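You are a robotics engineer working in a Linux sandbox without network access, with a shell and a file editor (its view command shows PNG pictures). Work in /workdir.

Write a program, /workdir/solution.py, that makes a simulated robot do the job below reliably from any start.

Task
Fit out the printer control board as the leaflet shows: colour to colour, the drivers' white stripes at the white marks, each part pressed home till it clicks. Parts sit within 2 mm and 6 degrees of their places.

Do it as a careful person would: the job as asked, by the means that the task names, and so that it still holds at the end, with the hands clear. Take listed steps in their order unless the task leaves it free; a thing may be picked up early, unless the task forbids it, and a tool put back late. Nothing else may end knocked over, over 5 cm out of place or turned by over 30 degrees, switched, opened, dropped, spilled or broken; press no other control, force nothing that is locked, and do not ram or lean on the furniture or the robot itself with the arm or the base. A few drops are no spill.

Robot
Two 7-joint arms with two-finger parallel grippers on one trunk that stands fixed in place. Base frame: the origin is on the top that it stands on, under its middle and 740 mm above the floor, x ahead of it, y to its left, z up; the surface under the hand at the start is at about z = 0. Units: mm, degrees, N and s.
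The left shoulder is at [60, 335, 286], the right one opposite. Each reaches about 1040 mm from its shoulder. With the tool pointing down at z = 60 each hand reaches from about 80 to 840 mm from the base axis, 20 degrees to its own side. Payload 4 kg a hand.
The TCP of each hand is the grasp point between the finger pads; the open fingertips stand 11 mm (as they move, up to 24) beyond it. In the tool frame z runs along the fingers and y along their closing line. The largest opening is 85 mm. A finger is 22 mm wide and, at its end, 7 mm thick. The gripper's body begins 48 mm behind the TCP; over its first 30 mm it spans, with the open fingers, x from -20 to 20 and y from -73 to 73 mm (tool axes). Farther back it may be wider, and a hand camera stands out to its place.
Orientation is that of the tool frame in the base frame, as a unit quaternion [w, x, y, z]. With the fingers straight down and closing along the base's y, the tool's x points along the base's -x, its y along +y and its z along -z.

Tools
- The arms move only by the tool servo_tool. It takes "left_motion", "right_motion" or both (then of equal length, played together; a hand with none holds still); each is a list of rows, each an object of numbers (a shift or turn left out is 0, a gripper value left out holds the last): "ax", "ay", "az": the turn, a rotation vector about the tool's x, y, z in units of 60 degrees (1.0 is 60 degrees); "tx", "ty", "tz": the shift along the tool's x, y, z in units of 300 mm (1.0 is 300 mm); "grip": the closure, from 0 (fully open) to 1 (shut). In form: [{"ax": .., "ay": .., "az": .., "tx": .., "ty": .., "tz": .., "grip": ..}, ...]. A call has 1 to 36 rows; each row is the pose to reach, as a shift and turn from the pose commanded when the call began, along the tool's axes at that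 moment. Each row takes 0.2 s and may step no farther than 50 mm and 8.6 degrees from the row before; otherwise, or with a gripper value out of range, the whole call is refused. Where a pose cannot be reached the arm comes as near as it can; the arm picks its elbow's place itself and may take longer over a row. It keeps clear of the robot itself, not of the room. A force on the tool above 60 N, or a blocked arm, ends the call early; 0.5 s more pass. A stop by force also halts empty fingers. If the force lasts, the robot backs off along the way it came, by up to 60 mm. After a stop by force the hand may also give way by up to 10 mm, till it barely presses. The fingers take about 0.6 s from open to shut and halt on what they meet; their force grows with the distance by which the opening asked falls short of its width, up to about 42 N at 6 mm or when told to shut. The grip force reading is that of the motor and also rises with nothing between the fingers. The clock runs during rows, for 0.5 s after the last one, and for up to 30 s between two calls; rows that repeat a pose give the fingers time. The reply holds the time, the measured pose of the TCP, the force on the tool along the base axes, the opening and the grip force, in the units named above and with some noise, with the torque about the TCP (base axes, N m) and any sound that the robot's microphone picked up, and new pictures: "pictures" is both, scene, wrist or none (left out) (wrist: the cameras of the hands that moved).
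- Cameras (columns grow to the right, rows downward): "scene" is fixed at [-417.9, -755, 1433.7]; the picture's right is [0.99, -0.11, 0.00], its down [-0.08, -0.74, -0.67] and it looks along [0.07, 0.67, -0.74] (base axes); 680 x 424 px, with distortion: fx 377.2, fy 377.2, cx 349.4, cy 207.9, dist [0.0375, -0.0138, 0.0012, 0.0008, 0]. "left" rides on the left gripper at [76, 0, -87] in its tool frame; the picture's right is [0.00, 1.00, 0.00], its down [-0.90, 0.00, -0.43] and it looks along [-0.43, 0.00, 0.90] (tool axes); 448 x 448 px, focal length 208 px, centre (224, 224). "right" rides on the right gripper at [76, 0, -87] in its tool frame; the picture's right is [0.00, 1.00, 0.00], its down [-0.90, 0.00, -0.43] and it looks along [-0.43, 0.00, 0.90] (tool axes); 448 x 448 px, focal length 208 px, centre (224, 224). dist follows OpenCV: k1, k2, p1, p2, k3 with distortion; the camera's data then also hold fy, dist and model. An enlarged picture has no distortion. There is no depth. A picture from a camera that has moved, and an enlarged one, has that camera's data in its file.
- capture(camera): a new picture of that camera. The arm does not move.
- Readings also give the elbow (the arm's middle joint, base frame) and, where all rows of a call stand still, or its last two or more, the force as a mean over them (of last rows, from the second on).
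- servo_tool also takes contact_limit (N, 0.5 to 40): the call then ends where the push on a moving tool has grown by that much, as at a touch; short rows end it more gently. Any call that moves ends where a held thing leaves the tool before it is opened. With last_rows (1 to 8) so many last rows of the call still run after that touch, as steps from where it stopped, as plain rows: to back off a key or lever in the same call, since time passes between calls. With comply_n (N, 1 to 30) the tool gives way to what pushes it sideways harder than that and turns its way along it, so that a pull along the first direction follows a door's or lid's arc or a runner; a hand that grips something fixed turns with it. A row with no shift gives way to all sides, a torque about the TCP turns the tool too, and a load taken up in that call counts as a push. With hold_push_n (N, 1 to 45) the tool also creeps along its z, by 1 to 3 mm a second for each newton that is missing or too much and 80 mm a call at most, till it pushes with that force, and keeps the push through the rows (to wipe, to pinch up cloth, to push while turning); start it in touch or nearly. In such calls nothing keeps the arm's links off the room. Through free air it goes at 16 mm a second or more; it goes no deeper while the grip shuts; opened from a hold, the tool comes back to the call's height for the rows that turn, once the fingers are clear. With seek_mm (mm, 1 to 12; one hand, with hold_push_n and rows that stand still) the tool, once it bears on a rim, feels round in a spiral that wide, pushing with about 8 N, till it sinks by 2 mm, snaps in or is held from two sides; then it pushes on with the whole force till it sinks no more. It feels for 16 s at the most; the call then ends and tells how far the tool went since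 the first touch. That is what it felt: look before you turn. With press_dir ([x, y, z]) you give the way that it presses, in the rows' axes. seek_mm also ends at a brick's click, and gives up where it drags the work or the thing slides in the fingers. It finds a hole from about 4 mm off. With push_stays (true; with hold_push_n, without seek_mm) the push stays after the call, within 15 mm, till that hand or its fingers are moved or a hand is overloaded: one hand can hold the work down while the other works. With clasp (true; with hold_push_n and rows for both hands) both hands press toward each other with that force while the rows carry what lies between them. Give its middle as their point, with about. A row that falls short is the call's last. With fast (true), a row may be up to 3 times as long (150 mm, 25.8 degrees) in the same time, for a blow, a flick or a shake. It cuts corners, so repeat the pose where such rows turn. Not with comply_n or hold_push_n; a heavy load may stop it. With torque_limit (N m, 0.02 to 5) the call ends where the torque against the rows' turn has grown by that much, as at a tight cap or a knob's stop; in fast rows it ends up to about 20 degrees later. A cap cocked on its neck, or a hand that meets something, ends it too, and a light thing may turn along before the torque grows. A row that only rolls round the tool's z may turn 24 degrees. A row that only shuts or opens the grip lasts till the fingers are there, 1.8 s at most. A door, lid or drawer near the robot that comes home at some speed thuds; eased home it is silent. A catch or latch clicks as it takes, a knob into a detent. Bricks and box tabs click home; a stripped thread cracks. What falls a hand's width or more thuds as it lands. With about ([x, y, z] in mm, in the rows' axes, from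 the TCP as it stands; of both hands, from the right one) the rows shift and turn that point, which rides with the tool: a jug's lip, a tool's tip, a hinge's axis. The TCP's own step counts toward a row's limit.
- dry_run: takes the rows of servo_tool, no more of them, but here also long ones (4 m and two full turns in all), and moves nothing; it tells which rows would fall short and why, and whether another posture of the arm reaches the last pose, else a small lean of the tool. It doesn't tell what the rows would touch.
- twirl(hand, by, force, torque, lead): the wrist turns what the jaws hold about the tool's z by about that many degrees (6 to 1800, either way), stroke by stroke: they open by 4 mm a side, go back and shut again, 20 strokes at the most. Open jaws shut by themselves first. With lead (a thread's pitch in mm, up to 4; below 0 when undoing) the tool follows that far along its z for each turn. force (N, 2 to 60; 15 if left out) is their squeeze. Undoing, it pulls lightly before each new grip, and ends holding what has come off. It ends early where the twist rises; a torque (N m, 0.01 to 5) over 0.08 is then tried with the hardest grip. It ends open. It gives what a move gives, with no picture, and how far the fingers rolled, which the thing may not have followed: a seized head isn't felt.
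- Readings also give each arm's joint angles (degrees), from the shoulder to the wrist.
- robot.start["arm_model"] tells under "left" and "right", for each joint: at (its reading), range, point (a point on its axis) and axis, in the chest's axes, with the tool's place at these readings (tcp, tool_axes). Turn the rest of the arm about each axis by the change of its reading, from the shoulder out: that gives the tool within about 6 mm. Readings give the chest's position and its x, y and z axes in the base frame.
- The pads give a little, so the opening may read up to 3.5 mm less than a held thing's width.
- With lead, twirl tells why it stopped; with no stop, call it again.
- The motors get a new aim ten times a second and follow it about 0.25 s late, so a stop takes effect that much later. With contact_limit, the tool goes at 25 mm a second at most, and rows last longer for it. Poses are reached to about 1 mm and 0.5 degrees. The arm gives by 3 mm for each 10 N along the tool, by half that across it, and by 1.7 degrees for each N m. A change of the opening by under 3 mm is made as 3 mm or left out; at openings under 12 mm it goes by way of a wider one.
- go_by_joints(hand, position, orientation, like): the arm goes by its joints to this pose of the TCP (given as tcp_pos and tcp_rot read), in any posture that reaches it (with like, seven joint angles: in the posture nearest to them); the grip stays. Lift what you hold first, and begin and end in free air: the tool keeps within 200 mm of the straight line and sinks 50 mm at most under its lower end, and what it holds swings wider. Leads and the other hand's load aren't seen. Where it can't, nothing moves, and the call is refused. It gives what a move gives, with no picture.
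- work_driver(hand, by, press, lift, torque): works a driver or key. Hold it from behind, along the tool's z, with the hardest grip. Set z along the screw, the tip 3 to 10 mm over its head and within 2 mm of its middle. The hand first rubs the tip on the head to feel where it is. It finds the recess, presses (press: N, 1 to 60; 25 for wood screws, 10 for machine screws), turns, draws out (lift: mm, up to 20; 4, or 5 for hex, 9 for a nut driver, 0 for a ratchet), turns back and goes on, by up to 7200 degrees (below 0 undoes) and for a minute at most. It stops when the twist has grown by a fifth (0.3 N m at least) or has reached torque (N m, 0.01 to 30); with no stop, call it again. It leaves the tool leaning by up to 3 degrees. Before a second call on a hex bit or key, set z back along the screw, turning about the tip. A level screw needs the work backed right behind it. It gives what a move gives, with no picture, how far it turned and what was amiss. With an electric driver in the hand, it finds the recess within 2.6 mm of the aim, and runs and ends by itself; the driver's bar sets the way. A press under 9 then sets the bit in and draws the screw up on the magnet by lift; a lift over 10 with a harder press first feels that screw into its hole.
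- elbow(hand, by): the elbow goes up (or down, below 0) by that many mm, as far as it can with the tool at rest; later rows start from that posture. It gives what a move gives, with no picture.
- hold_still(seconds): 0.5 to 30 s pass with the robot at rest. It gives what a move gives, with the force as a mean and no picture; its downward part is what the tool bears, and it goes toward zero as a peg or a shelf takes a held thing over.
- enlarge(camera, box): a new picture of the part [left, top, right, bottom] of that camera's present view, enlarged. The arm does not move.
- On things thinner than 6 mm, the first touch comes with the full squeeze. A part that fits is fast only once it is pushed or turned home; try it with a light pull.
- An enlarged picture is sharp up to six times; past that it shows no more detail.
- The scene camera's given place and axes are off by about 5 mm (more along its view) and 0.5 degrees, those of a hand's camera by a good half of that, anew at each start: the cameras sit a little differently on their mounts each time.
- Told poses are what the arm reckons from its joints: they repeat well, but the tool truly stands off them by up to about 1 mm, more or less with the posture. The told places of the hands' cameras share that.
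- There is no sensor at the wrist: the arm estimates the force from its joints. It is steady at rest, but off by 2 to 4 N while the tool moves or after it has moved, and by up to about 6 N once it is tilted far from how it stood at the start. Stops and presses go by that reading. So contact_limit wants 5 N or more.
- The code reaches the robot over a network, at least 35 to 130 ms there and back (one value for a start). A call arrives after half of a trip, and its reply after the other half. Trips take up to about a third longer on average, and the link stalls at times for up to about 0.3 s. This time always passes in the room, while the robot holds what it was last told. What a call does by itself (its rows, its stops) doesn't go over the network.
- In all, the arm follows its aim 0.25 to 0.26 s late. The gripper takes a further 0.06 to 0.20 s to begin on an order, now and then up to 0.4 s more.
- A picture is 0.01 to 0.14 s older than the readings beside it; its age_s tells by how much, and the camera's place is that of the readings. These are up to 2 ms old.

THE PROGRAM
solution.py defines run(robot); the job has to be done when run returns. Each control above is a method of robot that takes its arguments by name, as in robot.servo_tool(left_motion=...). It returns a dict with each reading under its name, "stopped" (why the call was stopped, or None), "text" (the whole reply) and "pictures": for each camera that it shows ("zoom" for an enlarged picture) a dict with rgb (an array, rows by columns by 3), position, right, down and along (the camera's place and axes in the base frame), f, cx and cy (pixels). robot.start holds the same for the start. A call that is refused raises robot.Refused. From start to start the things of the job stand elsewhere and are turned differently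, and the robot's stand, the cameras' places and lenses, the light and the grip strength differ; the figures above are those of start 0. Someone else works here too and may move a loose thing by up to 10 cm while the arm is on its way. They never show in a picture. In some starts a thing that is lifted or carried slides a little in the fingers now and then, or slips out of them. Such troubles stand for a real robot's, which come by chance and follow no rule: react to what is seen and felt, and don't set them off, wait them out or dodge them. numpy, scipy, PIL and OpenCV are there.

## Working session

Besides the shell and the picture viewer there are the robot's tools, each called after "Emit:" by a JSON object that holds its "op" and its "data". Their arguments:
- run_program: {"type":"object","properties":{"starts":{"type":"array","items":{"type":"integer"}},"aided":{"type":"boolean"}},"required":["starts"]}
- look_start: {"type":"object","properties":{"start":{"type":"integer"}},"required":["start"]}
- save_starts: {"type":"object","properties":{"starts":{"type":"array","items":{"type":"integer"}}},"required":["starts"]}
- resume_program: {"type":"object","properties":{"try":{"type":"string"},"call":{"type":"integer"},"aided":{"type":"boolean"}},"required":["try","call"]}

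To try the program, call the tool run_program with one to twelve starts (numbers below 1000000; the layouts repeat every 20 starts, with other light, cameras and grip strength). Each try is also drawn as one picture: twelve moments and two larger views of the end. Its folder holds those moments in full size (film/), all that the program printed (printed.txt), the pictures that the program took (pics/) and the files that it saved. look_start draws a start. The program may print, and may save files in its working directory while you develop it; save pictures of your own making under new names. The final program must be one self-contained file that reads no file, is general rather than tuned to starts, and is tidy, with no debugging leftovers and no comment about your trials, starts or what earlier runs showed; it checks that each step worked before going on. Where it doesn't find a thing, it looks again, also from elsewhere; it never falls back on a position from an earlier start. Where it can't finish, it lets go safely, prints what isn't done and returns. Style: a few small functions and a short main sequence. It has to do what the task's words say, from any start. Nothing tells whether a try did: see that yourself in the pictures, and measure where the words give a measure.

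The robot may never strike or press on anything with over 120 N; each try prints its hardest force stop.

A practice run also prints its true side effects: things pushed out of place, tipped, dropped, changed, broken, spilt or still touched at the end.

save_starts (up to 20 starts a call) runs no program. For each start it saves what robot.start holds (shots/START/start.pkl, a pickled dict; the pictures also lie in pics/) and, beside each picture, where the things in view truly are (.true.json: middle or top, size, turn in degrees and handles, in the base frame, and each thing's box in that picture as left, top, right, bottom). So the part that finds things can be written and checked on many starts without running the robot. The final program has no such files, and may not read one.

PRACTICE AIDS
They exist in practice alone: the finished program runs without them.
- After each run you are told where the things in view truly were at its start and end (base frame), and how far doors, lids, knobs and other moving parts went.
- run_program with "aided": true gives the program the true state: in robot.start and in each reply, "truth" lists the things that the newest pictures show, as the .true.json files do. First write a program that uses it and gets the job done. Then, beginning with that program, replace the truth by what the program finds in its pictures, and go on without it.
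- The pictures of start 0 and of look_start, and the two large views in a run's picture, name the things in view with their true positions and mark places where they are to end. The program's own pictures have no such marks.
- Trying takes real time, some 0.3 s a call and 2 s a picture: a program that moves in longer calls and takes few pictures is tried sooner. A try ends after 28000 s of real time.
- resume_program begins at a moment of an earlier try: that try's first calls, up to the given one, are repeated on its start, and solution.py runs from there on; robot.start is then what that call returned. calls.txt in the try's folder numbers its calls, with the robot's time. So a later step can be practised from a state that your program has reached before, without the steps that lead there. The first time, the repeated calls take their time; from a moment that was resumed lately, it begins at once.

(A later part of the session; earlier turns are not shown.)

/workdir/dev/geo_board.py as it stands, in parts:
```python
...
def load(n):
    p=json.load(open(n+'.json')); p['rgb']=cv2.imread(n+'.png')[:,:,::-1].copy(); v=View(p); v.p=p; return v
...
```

```bash
cd /workdir && cat dev/mm.py dev/tr.py dev/dbg.py dev/t_spot.py; ls shots/0 shots/0/pics; cat shots/1/pics/000_scene.true.json | head -c 6000; ls runs/007_start1 | head -100; tail -60 solution.py
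```

```text
import cv2,numpy as np,sys,glob
# usage: mm.py out cols size flip files...
out,cols,size,flip=sys.argv[1],int(sys.argv[2]),int(sys.argv[3]),int(sys.argv[4])
ims=[]
for f in sys.argv[5:]:
    im=cv2.imread(f)
    if im is None: continue
    if flip: im=im[::-1,::-1]
    s=size/max(im.shape[:2]); im=cv2.resize(im,None,fx=s,fy=s,interpolation=cv2.INTER_CUBIC if s>1 else cv2.INTER_AREA)
    im=np.pad(im,((0,size-im.shape[0]),(0,size-im.shape[1]),(0,0))).copy()
    cv2.putText(im,f.split('/')[-1][:-4],(3,12),0,.45,(0,255,255),1); ims.append(im)
while len(ims)%cols: ims.append(np.zeros_like(ims[0]))
cv2.imwrite(out,np.vstack([np.hstack(ims[i:i+cols]) for i in range(0,len(ims),cols)]))
import pickle,numpy as np,json
for s in range(20):
    d=pickle.load(open(f'shots/{s}/start.pkl','rb'))
    T={}
    for c in ('left','right','scene'):
        for t in json.load(open(f'shots/{s}/pics/000_{c}.true.json'))['things']:
            T[t['name']]=t
    print('==',s)
    ab=lambda n:n.replace('stepper driver','drv').replace('heat sink','hs').replace('terminal block','tb').replace('printer control ','').replace('control board ','')
    print('; '.join(f"{ab(n)} {int(t['centre'][0])},{int(t['centre'][1])},{int(t['centre'][2])} y{t.get('yaw')} t{t.get('tilt')}" for n,t in T.items() if s>11 or not ('drv' in n or 'hs' in ab(n) or 'board' in n) or t.get('tilt')))
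    if s==1: print(T['control board leaflet'])
import json
def save(name,v,arm=None):
    cv2.imwrite(name+'.png',v.rgb[:,:,::-1])
    json.dump(dict(right=v.told[:3,0].tolist(),down=v.told[:3,1].tolist(),along=v.told[:3,2].tolist(),position=v.told[:3,3].tolist(),f=v.f,cx=v.c[0]+.5,cy=v.c[1]+.5,
       tool=arm.tool.tolist() if arm else None,width=arm.width if arm else None),open(name+'.json','w'))
np.set_printoptions(precision=2,suppress=True,linewidth=160)
for f in ('a_geom','b_shapes','c_vision','d_arm'): exec(open(f'src/{f}.py').read())
import pickle,json,time
np.set_printoptions(precision=2,suppress=True,linewidth=160)
class Rb: pass
for s in range(20):
    r=Rb(); r.start=pickle.load(open(f'shots/{s}/start.pkl','rb'))
    tr={t['name']:t for c in ('left','right','scene') for t in json.load(open(f'shots/{s}/pics/000_{c}.true.json'))['things']}
    b=tr['printer control board']; B=pose((*b['centre'][:2],0),(0,0,b['yaw'])); out=f'{s} '
    for side in ('left','right'):
        A=Arm(r,side); v=A.view(A.lens); t=time.time(); sc,T=spot_board(v)
        out+=f"| {A.white} {sc:.2f} {np.array(gap(T,B))} {time.time()-t:.1f}s "
    print(out)
shots/0:
pics
start.pkl

shots/0/pics:
000_left.json
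000_left.png
000_left.true.json
000_right.json
000_right.png
000_right.true.json
000_scene.json
000_scene.png
000_scene.true.json
{"time_s": 0.0, "things": [{"name": "printer control board", "centre": [302.0, -173.0, 25.0], "size": [220.0, 150.0, 51.0], "yaw": -85.0, "tilt": 0, "foot_top_z": [0.0, 51.0], "box": [479, 280, 553, 326]}, {"name": "red stepper driver", "centre": [233.0, 95.0, 13.0], "size": [15.0, 20.0, 10.0], "yaw": -90.0, "tilt": 0, "foot_top_z": [8.0, 18.0]}, {"name": "green stepper driver", "centre": [233.0, 15.0, 13.0], "size": [15.0, 20.0, 10.0], "yaw": -90.0, "tilt": 0, "foot_top_z": [8.0, 18.0], "box": [472, 271, 479, 276]}, {"name": "blue stepper driver", "centre": [283.0, 95.0, 13.0], "size": [15.0, 20.0, 10.0], "yaw": -90.0, "tilt": 0, "foot_top_z": [8.0, 18.0], "box": [479, 261, 486, 266]}, {"name": "yellow stepper driver", "centre": [283.0, 15.0, 13.0], "size": [15.0, 20.0, 10.0], "yaw": -90.0, "tilt": 0, "foot_top_z": [8.0, 18.0], "box": [486, 271, 493, 275]}, {"name": "red heat sink", "centre": [375.0, 126.0, 14.0], "size": [13.0, 13.0, 12.0], "yaw": 162.0, "tilt": 0, "foot_top_z": [8.0, 20.0]}, {"name": "green heat sink", "centre": [320.0, 62.0, 14.0], "size": [13.0, 13.0, 12.0], "yaw": -153.0, "tilt": 0, "foot_top_z": [8.0, 20.0], "box": [493, 264, 498, 270]}, {"name": "blue heat sink", "centre": [395.0, 55.0, 14.0], "size": [13.0, 13.0, 12.0], "yaw": -164.0, "tilt": 0, "foot_top_z": [8.0, 20.0], "box": [514, 265, 519, 270]}, {"name": "yellow heat sink", "centre": [353.0, 76.0, 14.0], "size": [13.0, 13.0, 12.0], "yaw": -82.0, "tilt": 0, "foot_top_z": [8.0, 20.0], "box": [501, 262, 506, 267]}, {"name": "red fuse", "centre": [200.0, -393.0, 11.0], "size": [5.0, 19.0, 19.0], "yaw": -179.0, "tilt": 90, "foot_top_z": [8.0, 13.0], "box": [501, 342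, 510, 348]}, {"name": "blue fuse", "centre": [238.0, -455.0, 19.0], "size": [5.0, 19.0, 19.0], "yaw": -90.0, "tilt": 0, "foot_top_z": [10.0, 29.0], "box": [524, 353, 532, 358]}, {"name": "green terminal block", "centre": [201.0, -319.0, 15.0], "size": [20.0, 13.0, 20.0], "yaw": -35.0, "tilt": 90, "foot_top_z": [8.0, 21.0], "box": [493, 325, 502, 333]}, {"name": "orange terminal block", "centre": [254.0, -314.0, 15.0], "size": [15.0, 13.0, 20.0], "yaw": -107.0, "tilt": 90, "foot_top_z": [8.0, 21.0], "box": [511, 323, 519, 330]}, {"name": "radio module", "centre": [290.0, -435.0, 17.0], "size": [18.0, 24.0, 14.0], "yaw": -90.0, "tilt": 0, "foot_top_z": [10.0, 24.0], "box": [539, 348, 550, 354]}, {"name": "fan bridge", "centre": [368.0, -395.0, 14.0], "size": [158.0, 44.0, 12.0], "yaw": -90.0, "tilt": 0, "foot_top_z": [8.0, 20.0], "box": [550, 325, 581, 363]}, {"name": "control board leaflet", "centre": [553.0, -125.0, 133.0], "size": [420.0, 193.0, 265.0], "yaw": -86.0, "tilt": 0, "foot_top_z": [0.0, 265.0], "box": [527, 199, 659, 335]}]}Lb0.json
Lb0.png
Lb1.json
Lb1.png
Lb2.json
Lb2.png
Lb3.json
Lb3.png
Rb0.json
Rb0.png
Rb2.json
Rb2.png
Rb3.json
Rb3.png
bfuse0.json
bfuse0.png
bfuse2.json
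bfuse2.png
bfuse4.json
bfuse4.png
calls.txt
drv0.json
drv0.png
drv1.json
drv1.png
drv2.json
drv2.png
drv3.json
drv3.png
fan0.json
fan0.png
fan0_-1.json
fan0_-1.png
fan0_1.json
fan0_1.png
fan1.json
fan1.png
fan1_-1.json
fan1_-1.png
fan1_1.json
fan1_1.png
fan2.json
fan2.png
fan2_-1.json
fan2_-1.png
fan2_1.json
fan2_1.png
fan3.json
fan3.png
fan3_-1.json
fan3_-1.png
fan3_1.json
fan3_1.png
fan4.json
fan4.png
fan4_-1.json
fan4_-1.png
fan4_1.json
fan4_1.png
film
film.png
fuse0.json
fuse0.png
fuse2.json
fuse2.png
fuse4.json
fuse4.png
gtb0.json
gtb0.png
gtb3.json
gtb3.png
gtb4.json
gtb4.png
hs0.json
hs0.png
hs1.json
hs1.png
hs2.json
hs2.png
hs3.json
hs3.png
hs4.json
hs4.png
otb0.json
otb0.png
otb2.json
otb2.png
otb3.json
otb3.png
otb4.json
otb4.png
pics
printed.txt
radio0.json
radio0.png
radio1.json
radio1.png
radio2.json
radio2.png
radio3.json
        at = np.r_[self.shoulder[:2] + unit(out) * np.clip(np.linalg.norm(out), 330, 480), 260]
        goal = tool_pose(at, yaw_and_lean(T)[0])
        like = [self.mirror * np.degrees(np.arctan2(out[1], out[0])), 20, 0, 95, 0, 65, self.mirror * (self.winding(T) - 180)]
        x, y, z, w = Rotation.from_matrix(goal[:3, :3]).as_quat()
        try:
            self.read(self.robot.go_by_joints(hand=self.side, position=at.tolist(), orientation=[float(v) for v in (w, x, y, z)],
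                                              like=[float(np.clip(v, -170, 170)) for v in like]))
        except self.robot.Refused:
            return
        self.aim = self.tool

    def viewpoint(self, target, distance, yaw, lean=0, above=10):
        """The tool pose that shows the target from that distance, so many degrees above the picture's middle."""
        T = tool_pose((0, 0, 0), yaw, (0, lean, 0))
        a = np.radians(above)
        return shifted(T, target - apply(T @ self.mount, distance * np.array([0, -np.sin(a), np.cos(a)])))

    def zoom(self, target, radius):
        """An enlarged picture of a ball around the target."""
        x, y, z = apply(inv(self.tool @ self.mount @ self.mount_error), target)
        lens = self.robot.start["pictures"][self.side]
        size = np.array(np.shape(lens["rgb"])[1::-1])
        half = np.clip(lens["f"] * radius * np.linalg.norm([x, y, z]) / z ** 2, size[0] / 12, size.min() / 2)
        u, v = np.clip(lens["f"] * np.array([x, y]) / z + [lens["cx"], lens["cy"]], half, size - half)
        box = [float(b) for b in (u - half, v - half, u + half, v + half)]
        view = View(self.robot.enlarge(camera=self.side, box=box)["pictures"]["zoom"], self.mount_error)
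        view.blockers = [(hand_boxes(self.width)[:9], self.tool)]
        return view
import json
def save(name,v,arm=None):
    cv2.imwrite(name+'.png',v.rgb[:,:,::-1])
    json.dump(dict(right=v.told[:3,0].tolist(),down=v.told[:3,1].tolist(),along=v.told[:3,2].tolist(),position=v.told[:3,3].tolist(),f=v.f,cx=v.c[0]+.5,cy=v.c[1]+.5,
       tool=arm.tool.tolist() if arm else None,width=arm.width if arm else None),open(name+'.json','w'))
np.set_printoptions(precision=2,suppress=True,linewidth=160)
def run(robot):
    L,R=Arm(robot,'left'),Arm(robot,'right')
    print(L.mount,R.mount)
    leaf=(np.array([[(-210,0,-20),(210,330,0)]],float),pose((456,-132,0),(0,0,-86))@pose(turn=(54,0,0)))
    table=(np.array([[(-1000,-1000,-20),(1000,1000,52)]],float),np.eye(4))
    W=[leaf]
    def views(A,name,P,rad,dist,opts):
        for j,(yaw,lean) in enumerate(opts):
            T=A.viewpoint(np.array(P,float),dist,yaw,lean)
            c=clearance(hand_boxes(85),T,[leaf,table])
            if A.strain(T)>1 or c<3: print(name,j,'skip',A.strain(T),c); continue
            try: A.travel(T,W)
            except Setback as e: print(name,j,e); continue
            print(name,j,round(A.strain(T),2),round(A.winding(T)),A.tool[:3,3]-T[:3,3],A.joints,A.reply['t'])
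            save(f'{name}{j}',A.zoom(P,rad),A)
            if name=='fan':
                for s in (-1,1): save(f'{name}{j}_{s}',A.zoom(np.add(P,[0,s*65,0]),20),A)
    R.travel(tool_pose((300,-650,250),-10),W)
    B=[302,-173,15]
    views(L,'Lb',B,95,215,[(0,15),(0,-20),(90,0),(180,0)])
    for n,P in (('drv',[233,15,13]),('hs',[320,62,14])):
        views(L,n,P,15,175,[(0,10),(0,-30),(90,-35),(180,-30),(270,-35)])
    L.travel(tool_pose((300,300,250),0),W)
    views(R,'Rb',B,95,215,[(0,15),(0,-20),(-90,0),(180,0)])
    for n,P in (('fuse',[200,-393,11]),('bfuse',[238,-455,19]),('gtb',[201,-319,15]),('otb',[254,-314,15]),('radio',[290,-435,17]),('fan',[368,-395,14])):
        views(R,n,P,95 if n=='fan' else 15,180,[(180,-30),(180,0),(90,-35),(270,-35),(0,10)])
```

View /workdir/start0/pics/000_scene.png

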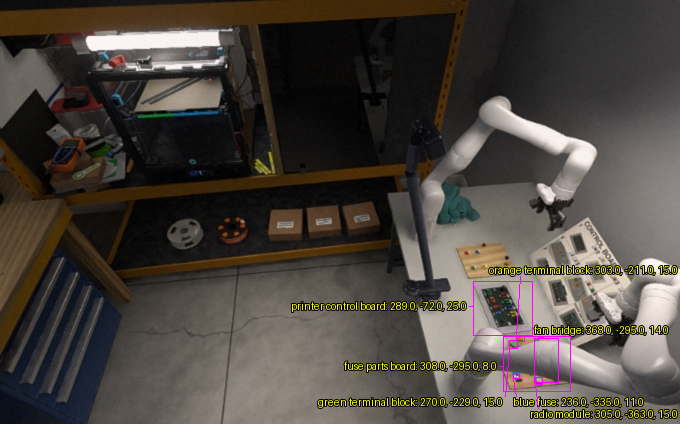

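```bash
cd /workdir && ls runs/007_start1/*.png | tr '\n' ' '; ls runs/006_start1/*.png runs/005_start1/*.png runs/004_start1/*.png | tr '\n' ' '; python3 dev/mm.py dev/m.png 5 320 0 runs/007_start1/{Lb0,Lb1,Rb2,drv0,drv1,hs0,hs1,fuse0,fuse2,bfuse0,gtb0,gtb3,gtb4,otb0,otb2,otb3,radio0,radio2,radio3,fan1}.png; python3 dev/tr.py
```

```text
runs/007_start1/Lb0.png runs/007_start1/Lb1.png runs/007_start1/Lb2.png runs/007_start1/Lb3.png runs/007_start1/Rb0.png runs/007_start1/Rb2.png runs/007_start1/Rb3.png runs/007_start1/bfuse0.png runs/007_start1/bfuse2.png runs/007_start1/bfuse4.png runs/007_start1/drv0.png runs/007_start1/drv1.png runs/007_start1/drv2.png runs/007_start1/drv3.png runs/007_start1/fan0.png runs/007_start1/fan0_-1.png runs/007_start1/fan0_1.png runs/007_start1/fan1.png runs/007_start1/fan1_-1.png runs/007_start1/fan1_1.png runs/007_start1/fan2.png runs/007_start1/fan2_-1.png runs/007_start1/fan2_1.png runs/007_start1/fan3.png runs/007_start1/fan3_-1.png runs/007_start1/fan3_1.png runs/007_start1/fan4.png runs/007_start1/fan4_-1.png runs/007_start1/fan4_1.png runs/007_start1/film.png runs/007_start1/fuse0.png runs/007_start1/fuse2.png runs/007_start1/fuse4.png runs/007_start1/gtb0.png runs/007_start1/gtb3.png runs/007_start1/gtb4.png runs/007_start1/hs0.png runs/007_start1/hs1.png runs/007_start1/hs2.png runs/007_start1/hs3.png runs/007_start1/hs4.png runs/007_start1/otb0.png runs/007_start1/otb2.png runs/007_start1/otb3.png runs/007_start1/otb4.png runs/007_start1/radio0.png runs/007_start1/radio1.png runs/007_start1/radio2.png runs/007_start1/radio3.png runs/007_start1/radio4.png runs/004_start1/bfuse0.png runs/004_start1/bfuse1.png runs/004_start1/board.png runs/004_start1/board0.png runs/004_start1/board1.png runs/004_start1/board2.png runs/004_start1/board3.png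 runs/004_start1/board4.png runs/004_start1/board5.png runs/004_start1/drv0.png runs/004_start1/fan0.png runs/004_start1/fan1.png runs/004_start1/fanend0.png runs/004_start1/fanend1.png runs/004_start1/film.png runs/004_start1/fuse0.png runs/004_start1/fuse1.png runs/004_start1/gtb0.png runs/004_start1/gtb1.png runs/004_start1/hs0.png runs/004_start1/leaf0.png runs/004_start1/leaf1.png runs/004_start1/leaf2.png runs/004_start1/leaf3.png runs/004_start1/leaf4.png runs/004_start1/leaf5.png runs/004_start1/leaf6.png runs/004_start1/leaf7.png runs/004_start1/otb0.png runs/004_start1/otb1.png runs/004_start1/radio0.png runs/004_start1/radio1.png runs/005_start1/film.png runs/005_start1/grip0_0.png runs/005_start1/grip0_100.png runs/005_start1/grip0_75.png runs/005_start1/grip1_0.png runs/005_start1/grip1_100.png runs/005_start1/grip1_75.png runs/005_start1/griptip.png runs/005_start1/scene.png runs/006_start1/b0.png runs/006_start1/b0_0.png runs/006_start1/b0_1.png runs/006_start1/b0_2.png runs/006_start1/b0_3.png runs/006_start1/b0_4.png runs/006_start1/b0_5.png runs/006_start1/b1.png runs/006_start1/b1_0.png runs/006_start1/b1_1.png runs/006_start1/b1_2.png runs/006_start1/b1_3.png runs/006_start1/b1_4.png runs/006_start1/b1_5.png runs/006_start1/b2.png runs/006_start1/b3.png runs/006_start1/b3_0.png runs/006_start1/b3_1.png runs/006_start1/b3_2.png runs/006_start1/b3_3.png runs/006_start1/b3_4.png runs/006_start1/b3_5.png runs/006_start1/b4.png runs/006_start1/b5.png runs/006_start1/b5_0.png runs/006_start1/b5_1.png runs/006_start1/b5_2.png runs/006_start1/b5_3.png runs/006_start1/b5_4.png runs/006_start1/b5_5.png runs/006_start1/b6.png runs/006_start1/b7.png runs/006_start1/b8.png runs/006_start1/b9.png runs/006_start1/b9_0.png runs/006_start1/b9_1.png runs/006_start1/b9_2.png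 runs/006_start1/b9_3.png runs/006_start1/b9_4.png runs/006_start1/b9_5.png runs/006_start1/bfuse0.png runs/006_start1/bfuse1.png runs/006_start1/bfuse2.png runs/006_start1/drv0.png runs/006_start1/drv1.png runs/006_start1/drv2.png runs/006_start1/drv3.png runs/006_start1/fan0.png runs/006_start1/fan0a.png runs/006_start1/fan0b.png runs/006_start1/fan1.png runs/006_start1/fan1a.png runs/006_start1/fan1b.png runs/006_start1/fan2.png runs/006_start1/fan2a.png runs/006_start1/fan2b.png runs/006_start1/film.png runs/006_start1/fuse0.png runs/006_start1/fuse1.png runs/006_start1/fuse2.png runs/006_start1/gtb0.png runs/006_start1/gtb1.png runs/006_start1/gtb2.png runs/006_start1/hs0.png runs/006_start1/hs1.png runs/006_start1/hs2.png runs/006_start1/hs3.png runs/006_start1/otb0.png runs/006_start1/otb1.png runs/006_start1/otb2.png runs/006_start1/radio0.png runs/006_start1/radio1.png runs/006_start1/radio2.png == 0
red drv 233,198,13 y-89.0 t0; green drv 235,118,13 y-89.0 t0; blue drv 283,199,13 y-89.0 t0; yellow drv 285,119,13 y-89.0 t0; red fuse 275,-304,11 y-28.0 t90; blue fuse 236,-335,11 y-109.0 t90; green tb 270,-229,15 y-47.0 t90; orange tb 303,-211,15 y80.0 t90; radio module 305,-363,15 y-108.0 t0; fan bridge 368,-295,14 y-90.0 t0
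== 1
red drv 233,95,13 y-90.0 t0; green drv 233,15,13 y-90.0 t0; blue drv 283,95,13 y-90.0 t0; yellow drv 283,15,13 y-90.0 t0; red fuse 200,-393,11 y-179.0 t90; blue fuse 238,-455,19 y-90.0 t0; green tb 201,-319,15 y-35.0 t90; orange tb 254,-314,15 y-107.0 t90; radio module 290,-435,17 y-90.0 t0; fan bridge 368,-395,14 y-90.0 t0
{'name': 'control board leaflet', 'centre': [553.0, -125.0, 133.0], 'size': [420.0, 193.0, 265.0], 'yaw': -86.0, 'tilt': 0, 'foot_top_z': [0.0, 265.0], 'box': [527, 199, 659, 335]}
== 2
red drv 235,93,13 y-88.0 t0; green drv 238,13,13 y-88.0 t0; blue drv 285,95,13 y-88.0 t0; yellow drv 288,15,13 y-88.0 t0; red fuse 298,-394,11 y166.0 t90; blue fuse 328,-345,11 y-17.0 t90; green tb 242,-323,15 y-7.0 t90; orange tb 242,-379,15 y-147.0 t90; radio module 290,-435,17 y-90.0 t0; fan bridge 368,-395,14 y-90.0 t0
== 3
red drv 224,50,13 y-91.0 t0; green drv 223,-30,13 y-91.0 t0; blue drv 274,49,13 y-91.0 t0; yellow drv 273,-31,13 y-91.0 t0; red fuse 212,-449,11 y-128.0 t90; blue fuse 321,-482,11 y-142.0 t90; green tb 228,-341,10 y-179.0 t180; orange tb 281,-368,15 y-76.0 t90; radio module 290,-485,17 y-90.0 t0; fan bridge 382,-501,14 y-85.0 t0
== 4
red drv 233,195,13 y-90.0 t0; green drv 233,115,13 y-90.0 t0; blue drv 283,195,13 y-90.0 t0; yellow drv 283,115,13 y-90.0 t0; red fuse 283,-219,11 y93.0 t90; blue fuse 323,-355,11 y35.0 t90; green tb 234,-334,15 y-166.0 t90; orange tb 269,-290,15 y17.0 t90; radio module 211,-370,15 y51.0 t0; fan bridge 368,-295,14 y-90.0 t0
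== 5
red drv 233,295,13 y-90.0 t0; green drv 233,215,13 y-90.0 t0; blue drv 283,295,13 y-90.0 t0; yellow drv 283,215,13 y-90.0 t0; red fuse 286,-176,11 y-104.0 t90; blue fuse 322,-172,11 y-119.0 t90; green tb 255,-161,15 y-99.0 t90; orange tb 202,-130,15 y-120.0 t90; radio module 283,-252,15 y-69.0 t0; fan bridge 398,-181,14 y-100.0 t0
== 6
green drv 237,218,13 y-90.0 t0; blue drv 288,298,13 y-90.0 t0; yellow drv 287,218,13 y-90.0 t0; red fuse 258,-221,11 y-14.0 t90; blue fuse 235,-269,11 y-55.0 t90; green tb 278,-208,15 y-161.0 t90; orange tb 220,-114,15 y39.0 t90; radio module 290,-274,15 y38.0 t0; fan bridge 374,-137,14 y10.0 t0
== 7
red drv 228,-4,13 y-87.0 t0; green drv 232,-84,13 y-87.0 t0; blue drv 277,-1,13 y-87.0 t0; yellow drv 282,-81,13 y-87.0 t0; red fuse 207,-491,11 y156.0 t90; blue fuse 238,-555,19 y-90.0 t0; green tb 302,-470,15 y-153.0 t90; orange tb 202,-440,15 y162.0 t90; radio module 295,-555,15 y124.0 t0; fan bridge 383,-571,14 y89.0 t0
== 8
red drv 233,295,13 y-90.0 t0; green drv 233,215,13 y-90.0 t0; blue drv 283,295,13 y-90.0 t0; yellow drv 283,215,13 y-90.0 t0; red fuse 240,-220,11 y-73.0 t90; blue fuse 328,-157,11 y42.0 t90; green tb 274,-203,15 y-76.0 t90; orange tb 277,-169,19 y-94.0 t0; radio module 268,-273,15 y34.0 t0; fan bridge 383,-248,14 y-105.0 t0
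== 9
blue drv 275,305,13 y-93.0 t0; yellow drv 270,225,13 y-93.0 t0; red fuse 252,-191,11 y99.0 t90; blue fuse 395,-133,11 y-76.0 t90; green tb 204,-160,15 y31.0 t90; orange tb 292,-116,15 y-171.0 t90; radio module 290,-235,17 y-90.0 t0; fan bridge 372,-264,14 y118.0 t0
== 10
red drv 233,295,13 y-90.0 t0; green drv 233,215,13 y-90.0 t0; blue drv 283,295,13 y-90.0 t0; yellow drv 283,215,13 y-90.0 t0; red fuse 291,-203,11 y-154.0 t90; blue fuse 347,-125,11 y-128.0 t90; green tb 209,-164,15 y89.0 t90; orange tb 207,-208,15 y154.0 t90; radio module 290,-235,17 y-90.0 t0; fan bridge 374,-239,14 y76.0 t0
== 11
red drv 233,295,13 y-90.0 t0; green drv 233,215,13 y-90.0 t0; blue drv 283,295,13 y-90.0 t0; yellow drv 283,215,13 y-90.0 t0; blue fuse 300,-272,11 y-106.0 t90; green tb 319,-168,15 y71.0 t90; orange tb 254,-164,15 y-140.0 t90; radio module 288,-231,17 y-93.0 t0; fan bridge 368,-195,14 y-93.0 t0
== 12
board 276,16,25 y-2.0 t0; blue drv 283,295,13 y-90.0 t0; yellow drv 283,215,13 y-90.0 t0; green hs 380,208,14 y-176.0 t0; blue hs 339,270,14 y-161.0 t0; yellow hs 396,265,14 y47.0 t0; red fuse 293,-111,11 y77.0 t90; blue fuse 231,-272,11 y-144.0 t90; green tb 301,-202,15 y-114.0 t90; orange tb 232,-177,15 y-137.0 t90; radio module 318,-264,15 y-26.0 t0; fan bridge 368,-195,14 y-90.0 t0; leaflet 600,-45,133 y-91.0 t0; fuse parts board 308,-195,8 y-90.0 t0; driver parts board 308,255,8 y-90.0 t0; teal t-shirt 225,577,44 yNone tNone
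== 13
board 376,244,25 y-135.0 t0; red drv 515,468,13 y-135.0 t0; green drv 458,412,13 y-135.0 t0; blue drv 550,433,13 y-135.0 t0; yellow drv 494,376,13 y-135.0 t0; red hs 601,427,14 y-20.0 t0; green hs 629,409,14 y126.0 t0; blue hs 537,286,14 y-103.0 t0; yellow hs 612,378,14 y126.0 t0; red fuse 219,62,11 y-110.0 t90; blue fuse 152,61,11 y-36.0 t90; green tb 233,156,15 y71.0 t90; orange tb 174,159,15 y-88.0 t90; radio module 180,53,17 y-135.0 t0; fan bridge 282,33,14 y58.0 t0; driver parts board 540,387,8 y-135.0 t0
== 14
board 290,-143,25 y-17.0 t0; red hs 406,113,14 y-122.0 t0; green hs 324,51,14 y116.0 t0; blue hs 398,65,14 y-86.0 t0; yellow hs 402,182,14 y69.0 t0; red fuse 281,-355,11 y130.0 t90; blue fuse 323,-290,11 y102.0 t90; orange tb 289,-279,15 y-106.0 t90; radio module 290,-385,17 y-90.0 t0; fan bridge 368,-345,14 y-90.0 t0; leaflet 568,-137,133 y-99.0 t0; fuse parts board 308,-345,8 y-90.0 t0; driver parts board 308,105,8 y-90.0 t0
== 15
board 277,-276,25 y-96.0 t0; red drv 226,-5,13 y-90.0 t0; green drv 226,-85,13 y-90.0 t0; blue drv 276,-5,13 y-90.0 t0; yellow drv 276,-85,13 y-90.0 t0; red hs 372,-32,14 y99.0 t0; green hs 367,-122,14 y92.0 t0; blue hs 333,-107,14 y-53.0 t0; yellow hs 339,-74,14 y-97.0 t0; red fuse 221,-482,11 y-87.0 t90; blue fuse 209,-549,11 y-5.0 t90; green tb 203,-455,15 y-14.0 t90; orange tb 257,-507,15 y-161.0 t90; radio module 306,-536,15 y-130.0 t0; fan bridge 368,-495,14 y-90.0 t0; fuse parts board 308,-495,8 y-90.0 t0
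== 16
board 284,-274,25 y-97.0 t0; red drv 241,24,13 y-102.0 t0; green drv 225,-54,13 y-102.0 t0; blue drv 290,14,13 y-102.0 t0; yellow drv 274,-64,13 y-102.0 t0; red hs 355,-63,14 y-43.0 t0; green hs 361,28,14 y-150.0 t0; blue hs 346,-9,14 y81.0 t0; yellow hs 359,-120,14 y-121.0 t0; red fuse 261,-481,11 y87.0 t90; blue fuse 324,-558,11 y177.0 t90; green tb 233,-450,19 y-90.0 t0; orange tb 318,-431,15 y64.0 t90; radio module 290,-535,17 y-90.0 t0; fan bridge 368,-495,14 y-90.0 t0; driver parts board 306,-30,8 y-102.0 t0
== 17
board 291,34,25 y-87.0 t0; red drv 240,309,13 y-94.0 t0; green drv 234,229,13 y-94.0 t0; blue drv 290,305,13 y-94.0 t0; yellow drv 284,226,13 y-94.0 t0; red hs 323,305,14 y-98.0 t0; green hs 408,331,14 y65.0 t0; blue hs 356,334,14 y-7.0 t0; yellow hs 377,268,14 y36.0 t0; green tb 199,-169,15 y-2.0 t90; orange tb 247,-230,15 y-109.0 t90; radio module 290,-235,17 y-90.0 t0; fan bridge 387,-184,14 y-47.0 t0; leaflet 585,45,133 y-90.0 t0; fuse parts board 308,-195,8 y-90.0 t0; driver parts board 312,264,8 y-94.0 t0
== 18
board 278,-216,25 y-93.0 t0; red drv 233,45,13 y-90.0 t0; green drv 233,-35,13 y-90.0 t0; blue drv 283,45,13 y-90.0 t0; yellow drv 283,-35,13 y-90.0 t0; red hs 316,72,14 y-93.0 t0; green hs 385,83,14 y19.0 t0; blue hs 403,-69,14 y47.0 t0; yellow hs 214,79,14 y96.0 t0; red fuse 204,-401,11 y-176.0 t90; blue fuse 208,-487,11 y-159.0 t90; green tb 268,-410,15 y43.0 t90; orange tb 288,-362,15 y168.0 t90; radio module 270,-520,15 y-28.0 t0; fan bridge 355,-478,14 y65.0 t0; driver parts board 308,5,8 y-90.0 t0
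== 19
board 277,-168,25 y-92.0 t0; red drv 233,95,13 y-90.0 t0; green drv 233,15,13 y-90.0 t0; blue drv 283,95,13 y-90.0 t0; yellow drv 283,15,13 y-90.0 t0; red hs 405,104,14 y-167.0 t0; green hs 354,1,14 y83.0 t0; blue hs 355,56,14 y63.0 t0; yellow hs 234,129,14 y-63.0 t0; red fuse 198,-356,11 y-170.0 t90; blue fuse 324,-335,11 y-79.0 t90; green tb 244,-313,15 y1.0 t90; orange tb 269,-368,15 y26.0 t90; radio module 290,-435,17 y-90.0 t0; fan bridge 361,-433,14 y-93.0 t0; fuse parts board 308,-395,8 y-90.0 t0
```

View /workdir/dev/m.png

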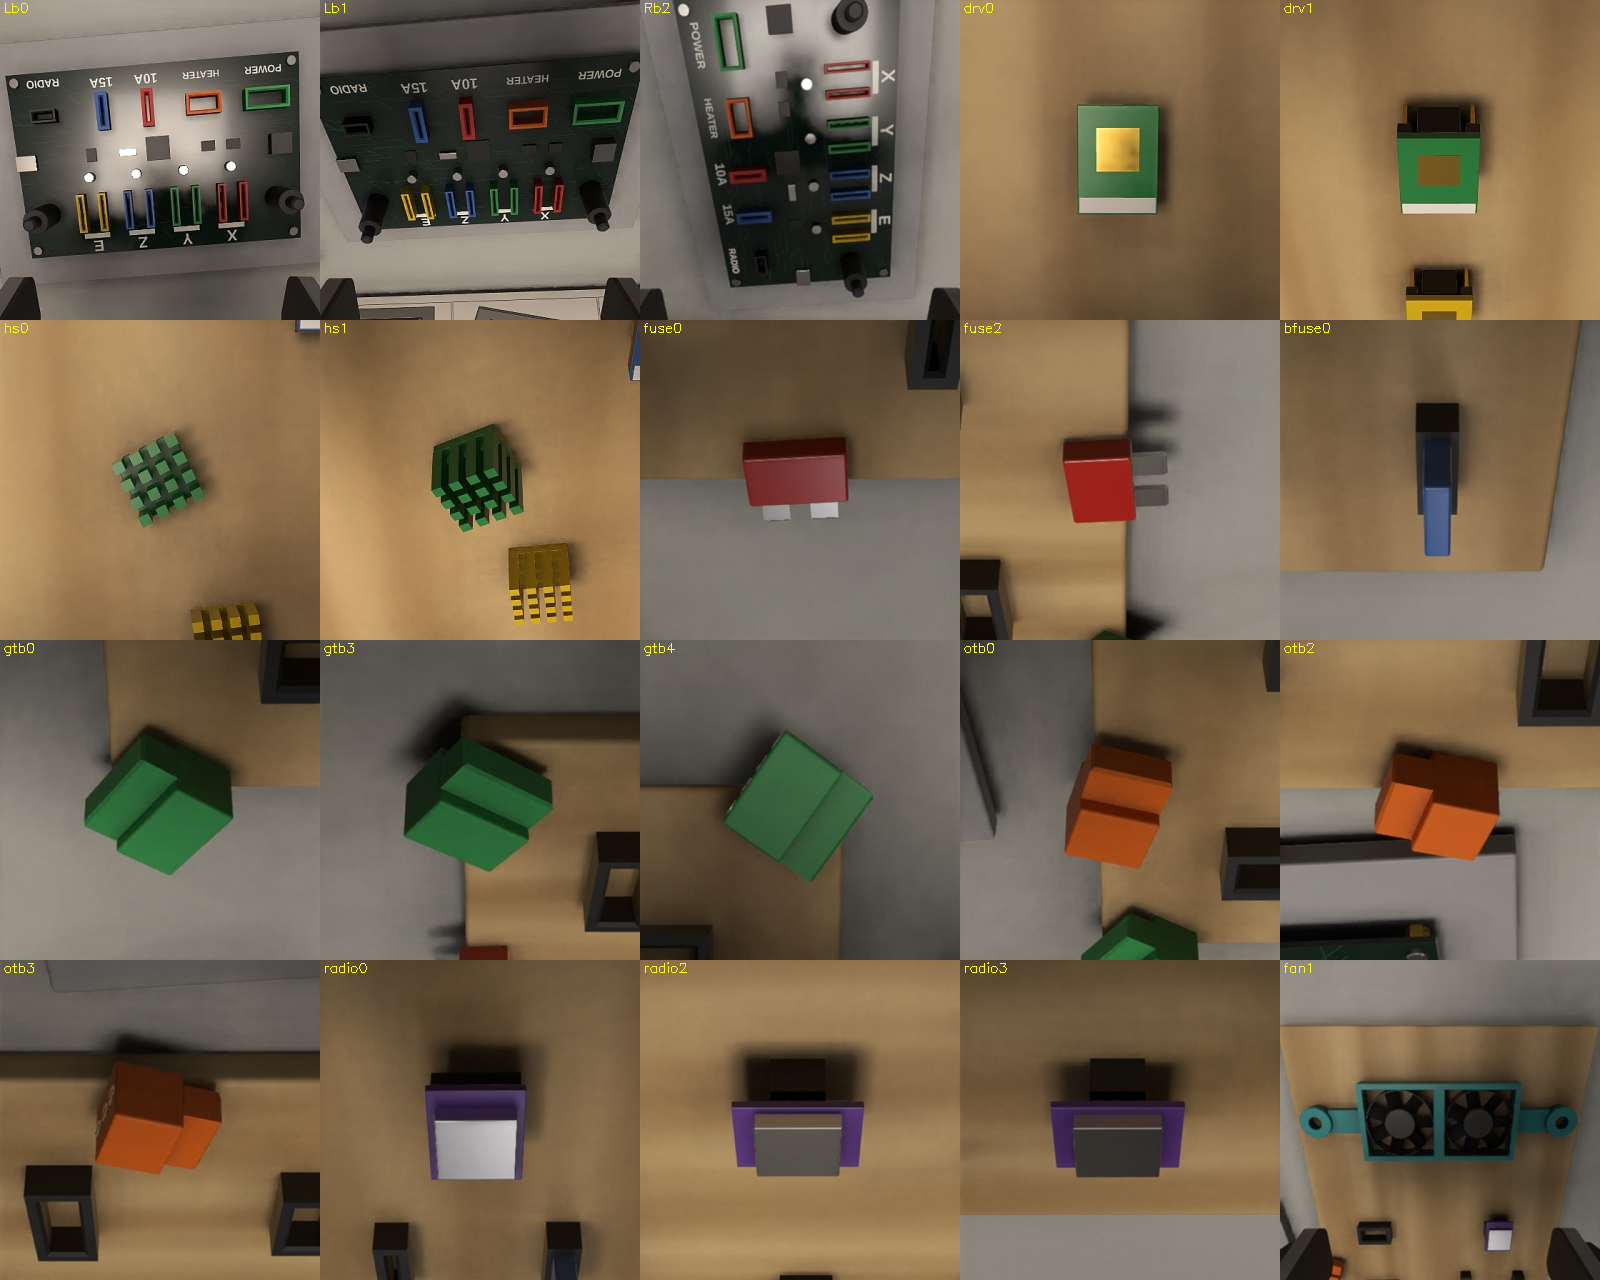

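```bash
cd /workdir && python3 -c "
import pickle
d=pickle.load(open('shots/1/start.pkl','rb'))
print(d.keys()); print(d['arm_model']['left']); print(d['arm_model']['right']['range']); print(d['text'][:1500])
"; cat dev/geo_parts.py | head -70; python3 dev/mm.py dev/m.png 4 400 0 runs/004_start1/leaf*.png
```

```text
dict_keys(['stopped', 'text', 't', 'left_tcp_pos', 'left_tcp_rot', 'left_wrist_force', 'left_wrist_torque', 'left_grip_width', 'left_grip_force', 'left_joint angles', 'left_elbow', 'right_tcp_pos', 'right_tcp_rot', 'right_wrist_force', 'right_wrist_torque', 'right_grip_width', 'right_grip_force', 'right_joint angles', 'right_elbow', 'chest position', 'chest axes', 'pictures', 'arm_model'])
{'at': [46.41, 25.98, -3.15, 85.09, 1.47, 68.97, 130.24], 'range': [[-175.0, 175.0], [-126.0, 126.0], [-175.0, 175.0], [2.0, 145.0], [-175.0, 175.0], [-117.0, 117.0], [-175.0, 175.0]], 'point': [[60.0, 330.0, -128.3], [63.9, 333.7, 0.0], [132.1, 271.3, 189.2], [190.8, 200.4, 378.4], [311.6, 47.7, 303.8], [375.3, -27.9, 265.8], [375.2, -28.0, 98.3]], 'axis': [[0.0, 0.0, -1.0], [0.7243, 0.6894, 0.0], [0.302, -0.3173, 0.8989], [0.7573, 0.6527, -0.024], [0.6028, -0.7126, -0.3589], [0.7635, 0.6458, -0.0001], [0.0, -0.0001, -1.0]], 'slides': [False, False, False, False, False, False, False], 'tcp': [375.2, -28.0, -43.7], 'tool_axes': [[-1.0, 0.0002, 0.0], [0.0002, 1.0, -0.0001], [0.0, -0.0001, -1.0]]}
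[[-175.0, 175.0], [-126.0, 126.0], [-175.0, 175.0], [2.0, 145.0], [-175.0, 175.0], [-117.0, 117.0], [-175.0, 175.0]]
t: 0.0
left_tcp_pos: [375.2, -28.0, 242.0]
left_tcp_rot: [0.0, 0.0, 1.0, 0.0]
left_wrist_force: [0.0, 0.0, -0.1]
left_wrist_torque: [0.0, 0.0, 0.0]
left_grip_width: 85.3
left_grip_force: 0.0
left_joint angles: [46.4, 26.0, -3.1, 85.1, 1.5, 69.0, 130.2]
left_elbow: [191.0, 200.0, 664.0]
right_tcp_pos: [392.6, -489.1, 320.2]
right_tcp_rot: [0.001, 0.001, 1.0, 0.001]
right_wrist_force: [0.1, -0.1, 0.1]
right_wrist_torque: [0.02, 0.06, 0.0]
right_grip_width: 85.3
right_grip_force: 0.1
right_joint angles: [10.5, 9.6, 43.5, 95.8, -6.9, 77.3, -146.0]
right_elbow: [135.0, -323.0, 700.0]
chest position: [-0.0, -0.1, 285.7]
chest axes: [[1.0, 0.0, 0.0], [0.0, 1.0, 0.0], [0.0, 0.0, 1.0]]
exec(open('dev/geo_board.py').read().split("if __name__")[0])
np.set_printoptions(precision=2,suppress=True,linewidth=160)
import sys
d='runs/007_start1/'
MOUNT=pose((76.35,0,-87),(0,-25.5,0))@pose(turn=(0,0,90))
def ld(n,X=np.eye(4)):
    v=load(n[:-4]); t=np.array(v.p['tool']); 
    v.told[:3,3]=t[:3,3]+v.told[:3,:3]@MOUNT[:3,:3].T@MOUNT[:3,3]; v.T=v.told@X; return v
P.update({'dh': 8.41, 'dw': 4.68, 'dl': 22.89, 'diw': 2.71, 'dil': 20.93, 'th': 8.42, 'tw': 11.69, 'tl1': 25.02, 'tl2': 19.93, 'tiw': 9.14, 'til1': 22.48, 'til2': 17.39, 'fh': 8.43, 'fw': 6.89, 'fl': 20.7, 'fiw': 3.12, 'fil': 16.93, 'rh': 8.43, 'rw': 7.28, 'rl': 14.29, 'riw': 5.13, 'ril': 12.13,'postr': 6.61, 'postz': 40.54, 'pegr': 2.5, 'pegz': 50.55, 'mw': 16.08, 'mh': 3.11, 'my': 43.47, 'capy': 7.02, 'capz': 21.01, 'capr': 2.65,'sz': 16.51, 'sr': 2.51, 'ix': -72, 'iy': -4, 'iw': 12, 'il': 12, 'ih': 6.9, 'uh': 3.26,'cy': -7, 'ch': 1.26})
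def fitv(s,T,v,reaches):
    for reach in reaches:
        p,uv,n,i=v.outline(s,T); off,w=v.find_edges(uv,n,reach); q=uv+off[:,None]*n
        o=least_squares(lambda x: np.r_[w*((v.project(apply(T@pose(x[:3],x[3:]),p))-q)*n).sum(1),x*.2],np.zeros(6),loss='cauchy',f_scale=.5)
        T=T@pose(o.x[:3],o.x[3:])
    return T
s=build(P); B=pose((302,-173,0),(0,0,-85)); X={}
for side in 'LR':
    vs=[ld(n) for n in sorted(glob.glob(d+side+'b?.png'))]; Ts=[]
    for v in vs:
        sh=shift_search(v,s,B,12); Ts.append(fitv(s,shifted(B,v.T[:3,:2]@sh*215/v.f),v,(3,2,2)))
    def he(x):
        X=pose(x[:3],x[3:6]); W=B@pose(x[6:9],x[9:12]); r=[]
        for v,T in zip(vs,Ts):
            D=inv(W)@v.T@X@inv(v.T)@T; r+=list(D[:3,3])+list(turn_of(D)*3)
        return np.r_[r,x[:3]*.07,x[3:6]*.6,x[8]*.3,x[9:11]*3]
    o=least_squares(he,np.zeros(12)); print(side,o.x); print(o.fun[:6*len(vs)].reshape(-1,6)); X[side]=pose(o.x[:3],o.x[3:6])
def mk():
    s=Shape(); s.line0=s.line; s.line=lambda a,b,n1,n2,radius=0.,count=None: s.line0(a,b,n1,n2,radius,7); return s
def drv(g):
    s=mk(); s.box(0,0,g.top-g.t,(g.w,g.l,g.t),radius=g.r)
    for k in (-1,1):
        s.box(k*6.35,0,g.hz,(g.hw,g.l,g.top-g.t-g.hz))
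        for j in range(8): s.box(k*6.35,(j-3.5)*2.54,0,(g.pw,g.pw,g.hz))
    s.patch((0,g.sy,g.top+.02),(g.sw,g.sl)); s.patch((0,g.gy,g.top+.02),(g.gw,g.gw)); s.box(0,0,0,(8,17,6),edges=None); return s
def hs(g):
    s=mk(); s.box(0,0,0,(g.w,g.w,g.b))
    for i in range(4):
        for j in range(4): s.box((i-1.5)*g.p,(j-1.5)*g.p,g.b,(g.pw,g.pw,g.top-g.b))
    return s
def fuse(g):
    s=mk(); s.box(0,0,g.z,(g.t,g.w,g.top-g.z),radius=g.r)
    for k in (-1,1): s.box(0,k*g.by,0,(g.bt,g.bw,g.z))
    return s
def tb(g):
    s=mk(); s.box(0,0,g.z,(g.w,g.d,g.top-g.z),radius=g.r); s.box(0,g.py,0,(g.pw,g.pd,g.z+.5),radius=g.pr); return s
def radio(g):
    s=mk(); s.box(0,0,g.z,(g.w,g.l,10.6-g.z),radius=g.r); s.box(0,g.sy,10.6-.3,(g.sw,g.sl,g.sh+.3),radius=g.sr,edges='upper'); s.box(0,0,-2,(g.hw,g.hl,g.hh)); return s
def fan(g):
    s=mk(); s.box(0,0,0,(g.w,g.l,g.h),radius=g.r)
    for k in (-1,1):
        s.patch((k*g.ix,0,g.h+.02),(g.iw,g.il)); s.box(k*52.5,0,g.az,(17,g.aw,g.at-g.az),edges='top'); s.circle(k*g.x,0,g.rz,g.rr,32); s.circle(k*g.x,0,g.rz,g.hr,24)
        s.box(k*70,0,0,(12,12,g.rz-.3),edges=None); s.circle(k*g.ix,0,g.hubz,g.hub)
    return s
lie=lambda at,yaw,axis,c: pose(at,(0,0,yaw))@pose(turn=axis)@pose((0,0,-c))
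jobs=dict(
 drv=('L',drv,dict(top=10.1,t=1.6,w=15.24,l=20.32,r=.1,hz=6,hw=2.54,pw=.8,sy=8.5,sw=14.4,sl=3,gy=-1.5,gw=8),pose((233,15,8),(0,0,-90))),
 hs=('L',hs,dict(w=13,b=2,p=3.667,pw=2,top=12),pose((320,62,8),(0,0,-153))),
 fuse=('R',fuse,dict(z=6.5,t=5,w=19,top=19,r=.4,by=4.65,bt=.8,bw=5.2),lie((200,-393,10.6),2,(0,90,0),9.5)),
 gtb=('R',tb,dict(z=8,w=20.3,d=13,top=20,r=.4,py=0,pw=20,pd=7,pr=.5),lie((201,-319,14.5),-35,(90,0,0),10)),
 otb=('R',tb,dict(z=8,w=15.2,d=13,top=20,r=.4,py=0,pw=15,pd=7,pr=.5),lie((254,-314,14.5),-107,(90,0,0),10)),
 radio=('R',radio,dict(z=9,w=18,l=24,r=.1,sy=0,sw=15,sl=16,sh=3.2,sr=.3,hw=17,hl=10,hh=8),pose((290,-435,10),(0,0,-90))),
 fan=('R',fan,dict(w=88,l=44,h=12,r=.2,ix=21.5,iw=39,il=39,az=0,at=5,aw=14,x=70,rz=8,rr=8.5,hr=3.9,hubz=11,hub=7),pose((368,-395,8),(0,0,-90))))
for name in sys.argv[1:]:
    side,f,Q,T=jobs[name]; vs=[ld(n,X[side]) for n in sorted(glob.glob(d+name+'[0-9]*.png'))]
    ids=sorted({round(v.T[0,3]) for v in vs}); gi=[ids.index(round(v.T[0,3])) for v in vs]; N=len(ids)
    bl=lambda Q:f(type('g',(),Q)); keys=list(Q); sh=np.zeros((N,3))
    for it,(reach,free) in enumerate([(8,0),(6,0),(5,0),(6,1),(5,1),(4,1),(3,1),(2,1),(2,1)]):
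        s=bl(Q); obs=[]
        for k,v in zip(gi,vs):
            p,uv,n,i=v.outline(s,shifted(T,sh[k])); off,w=v.find_edges(uv,n,reach if v.f>900 else max(2,reach//2)); e=s.edges[i]
```

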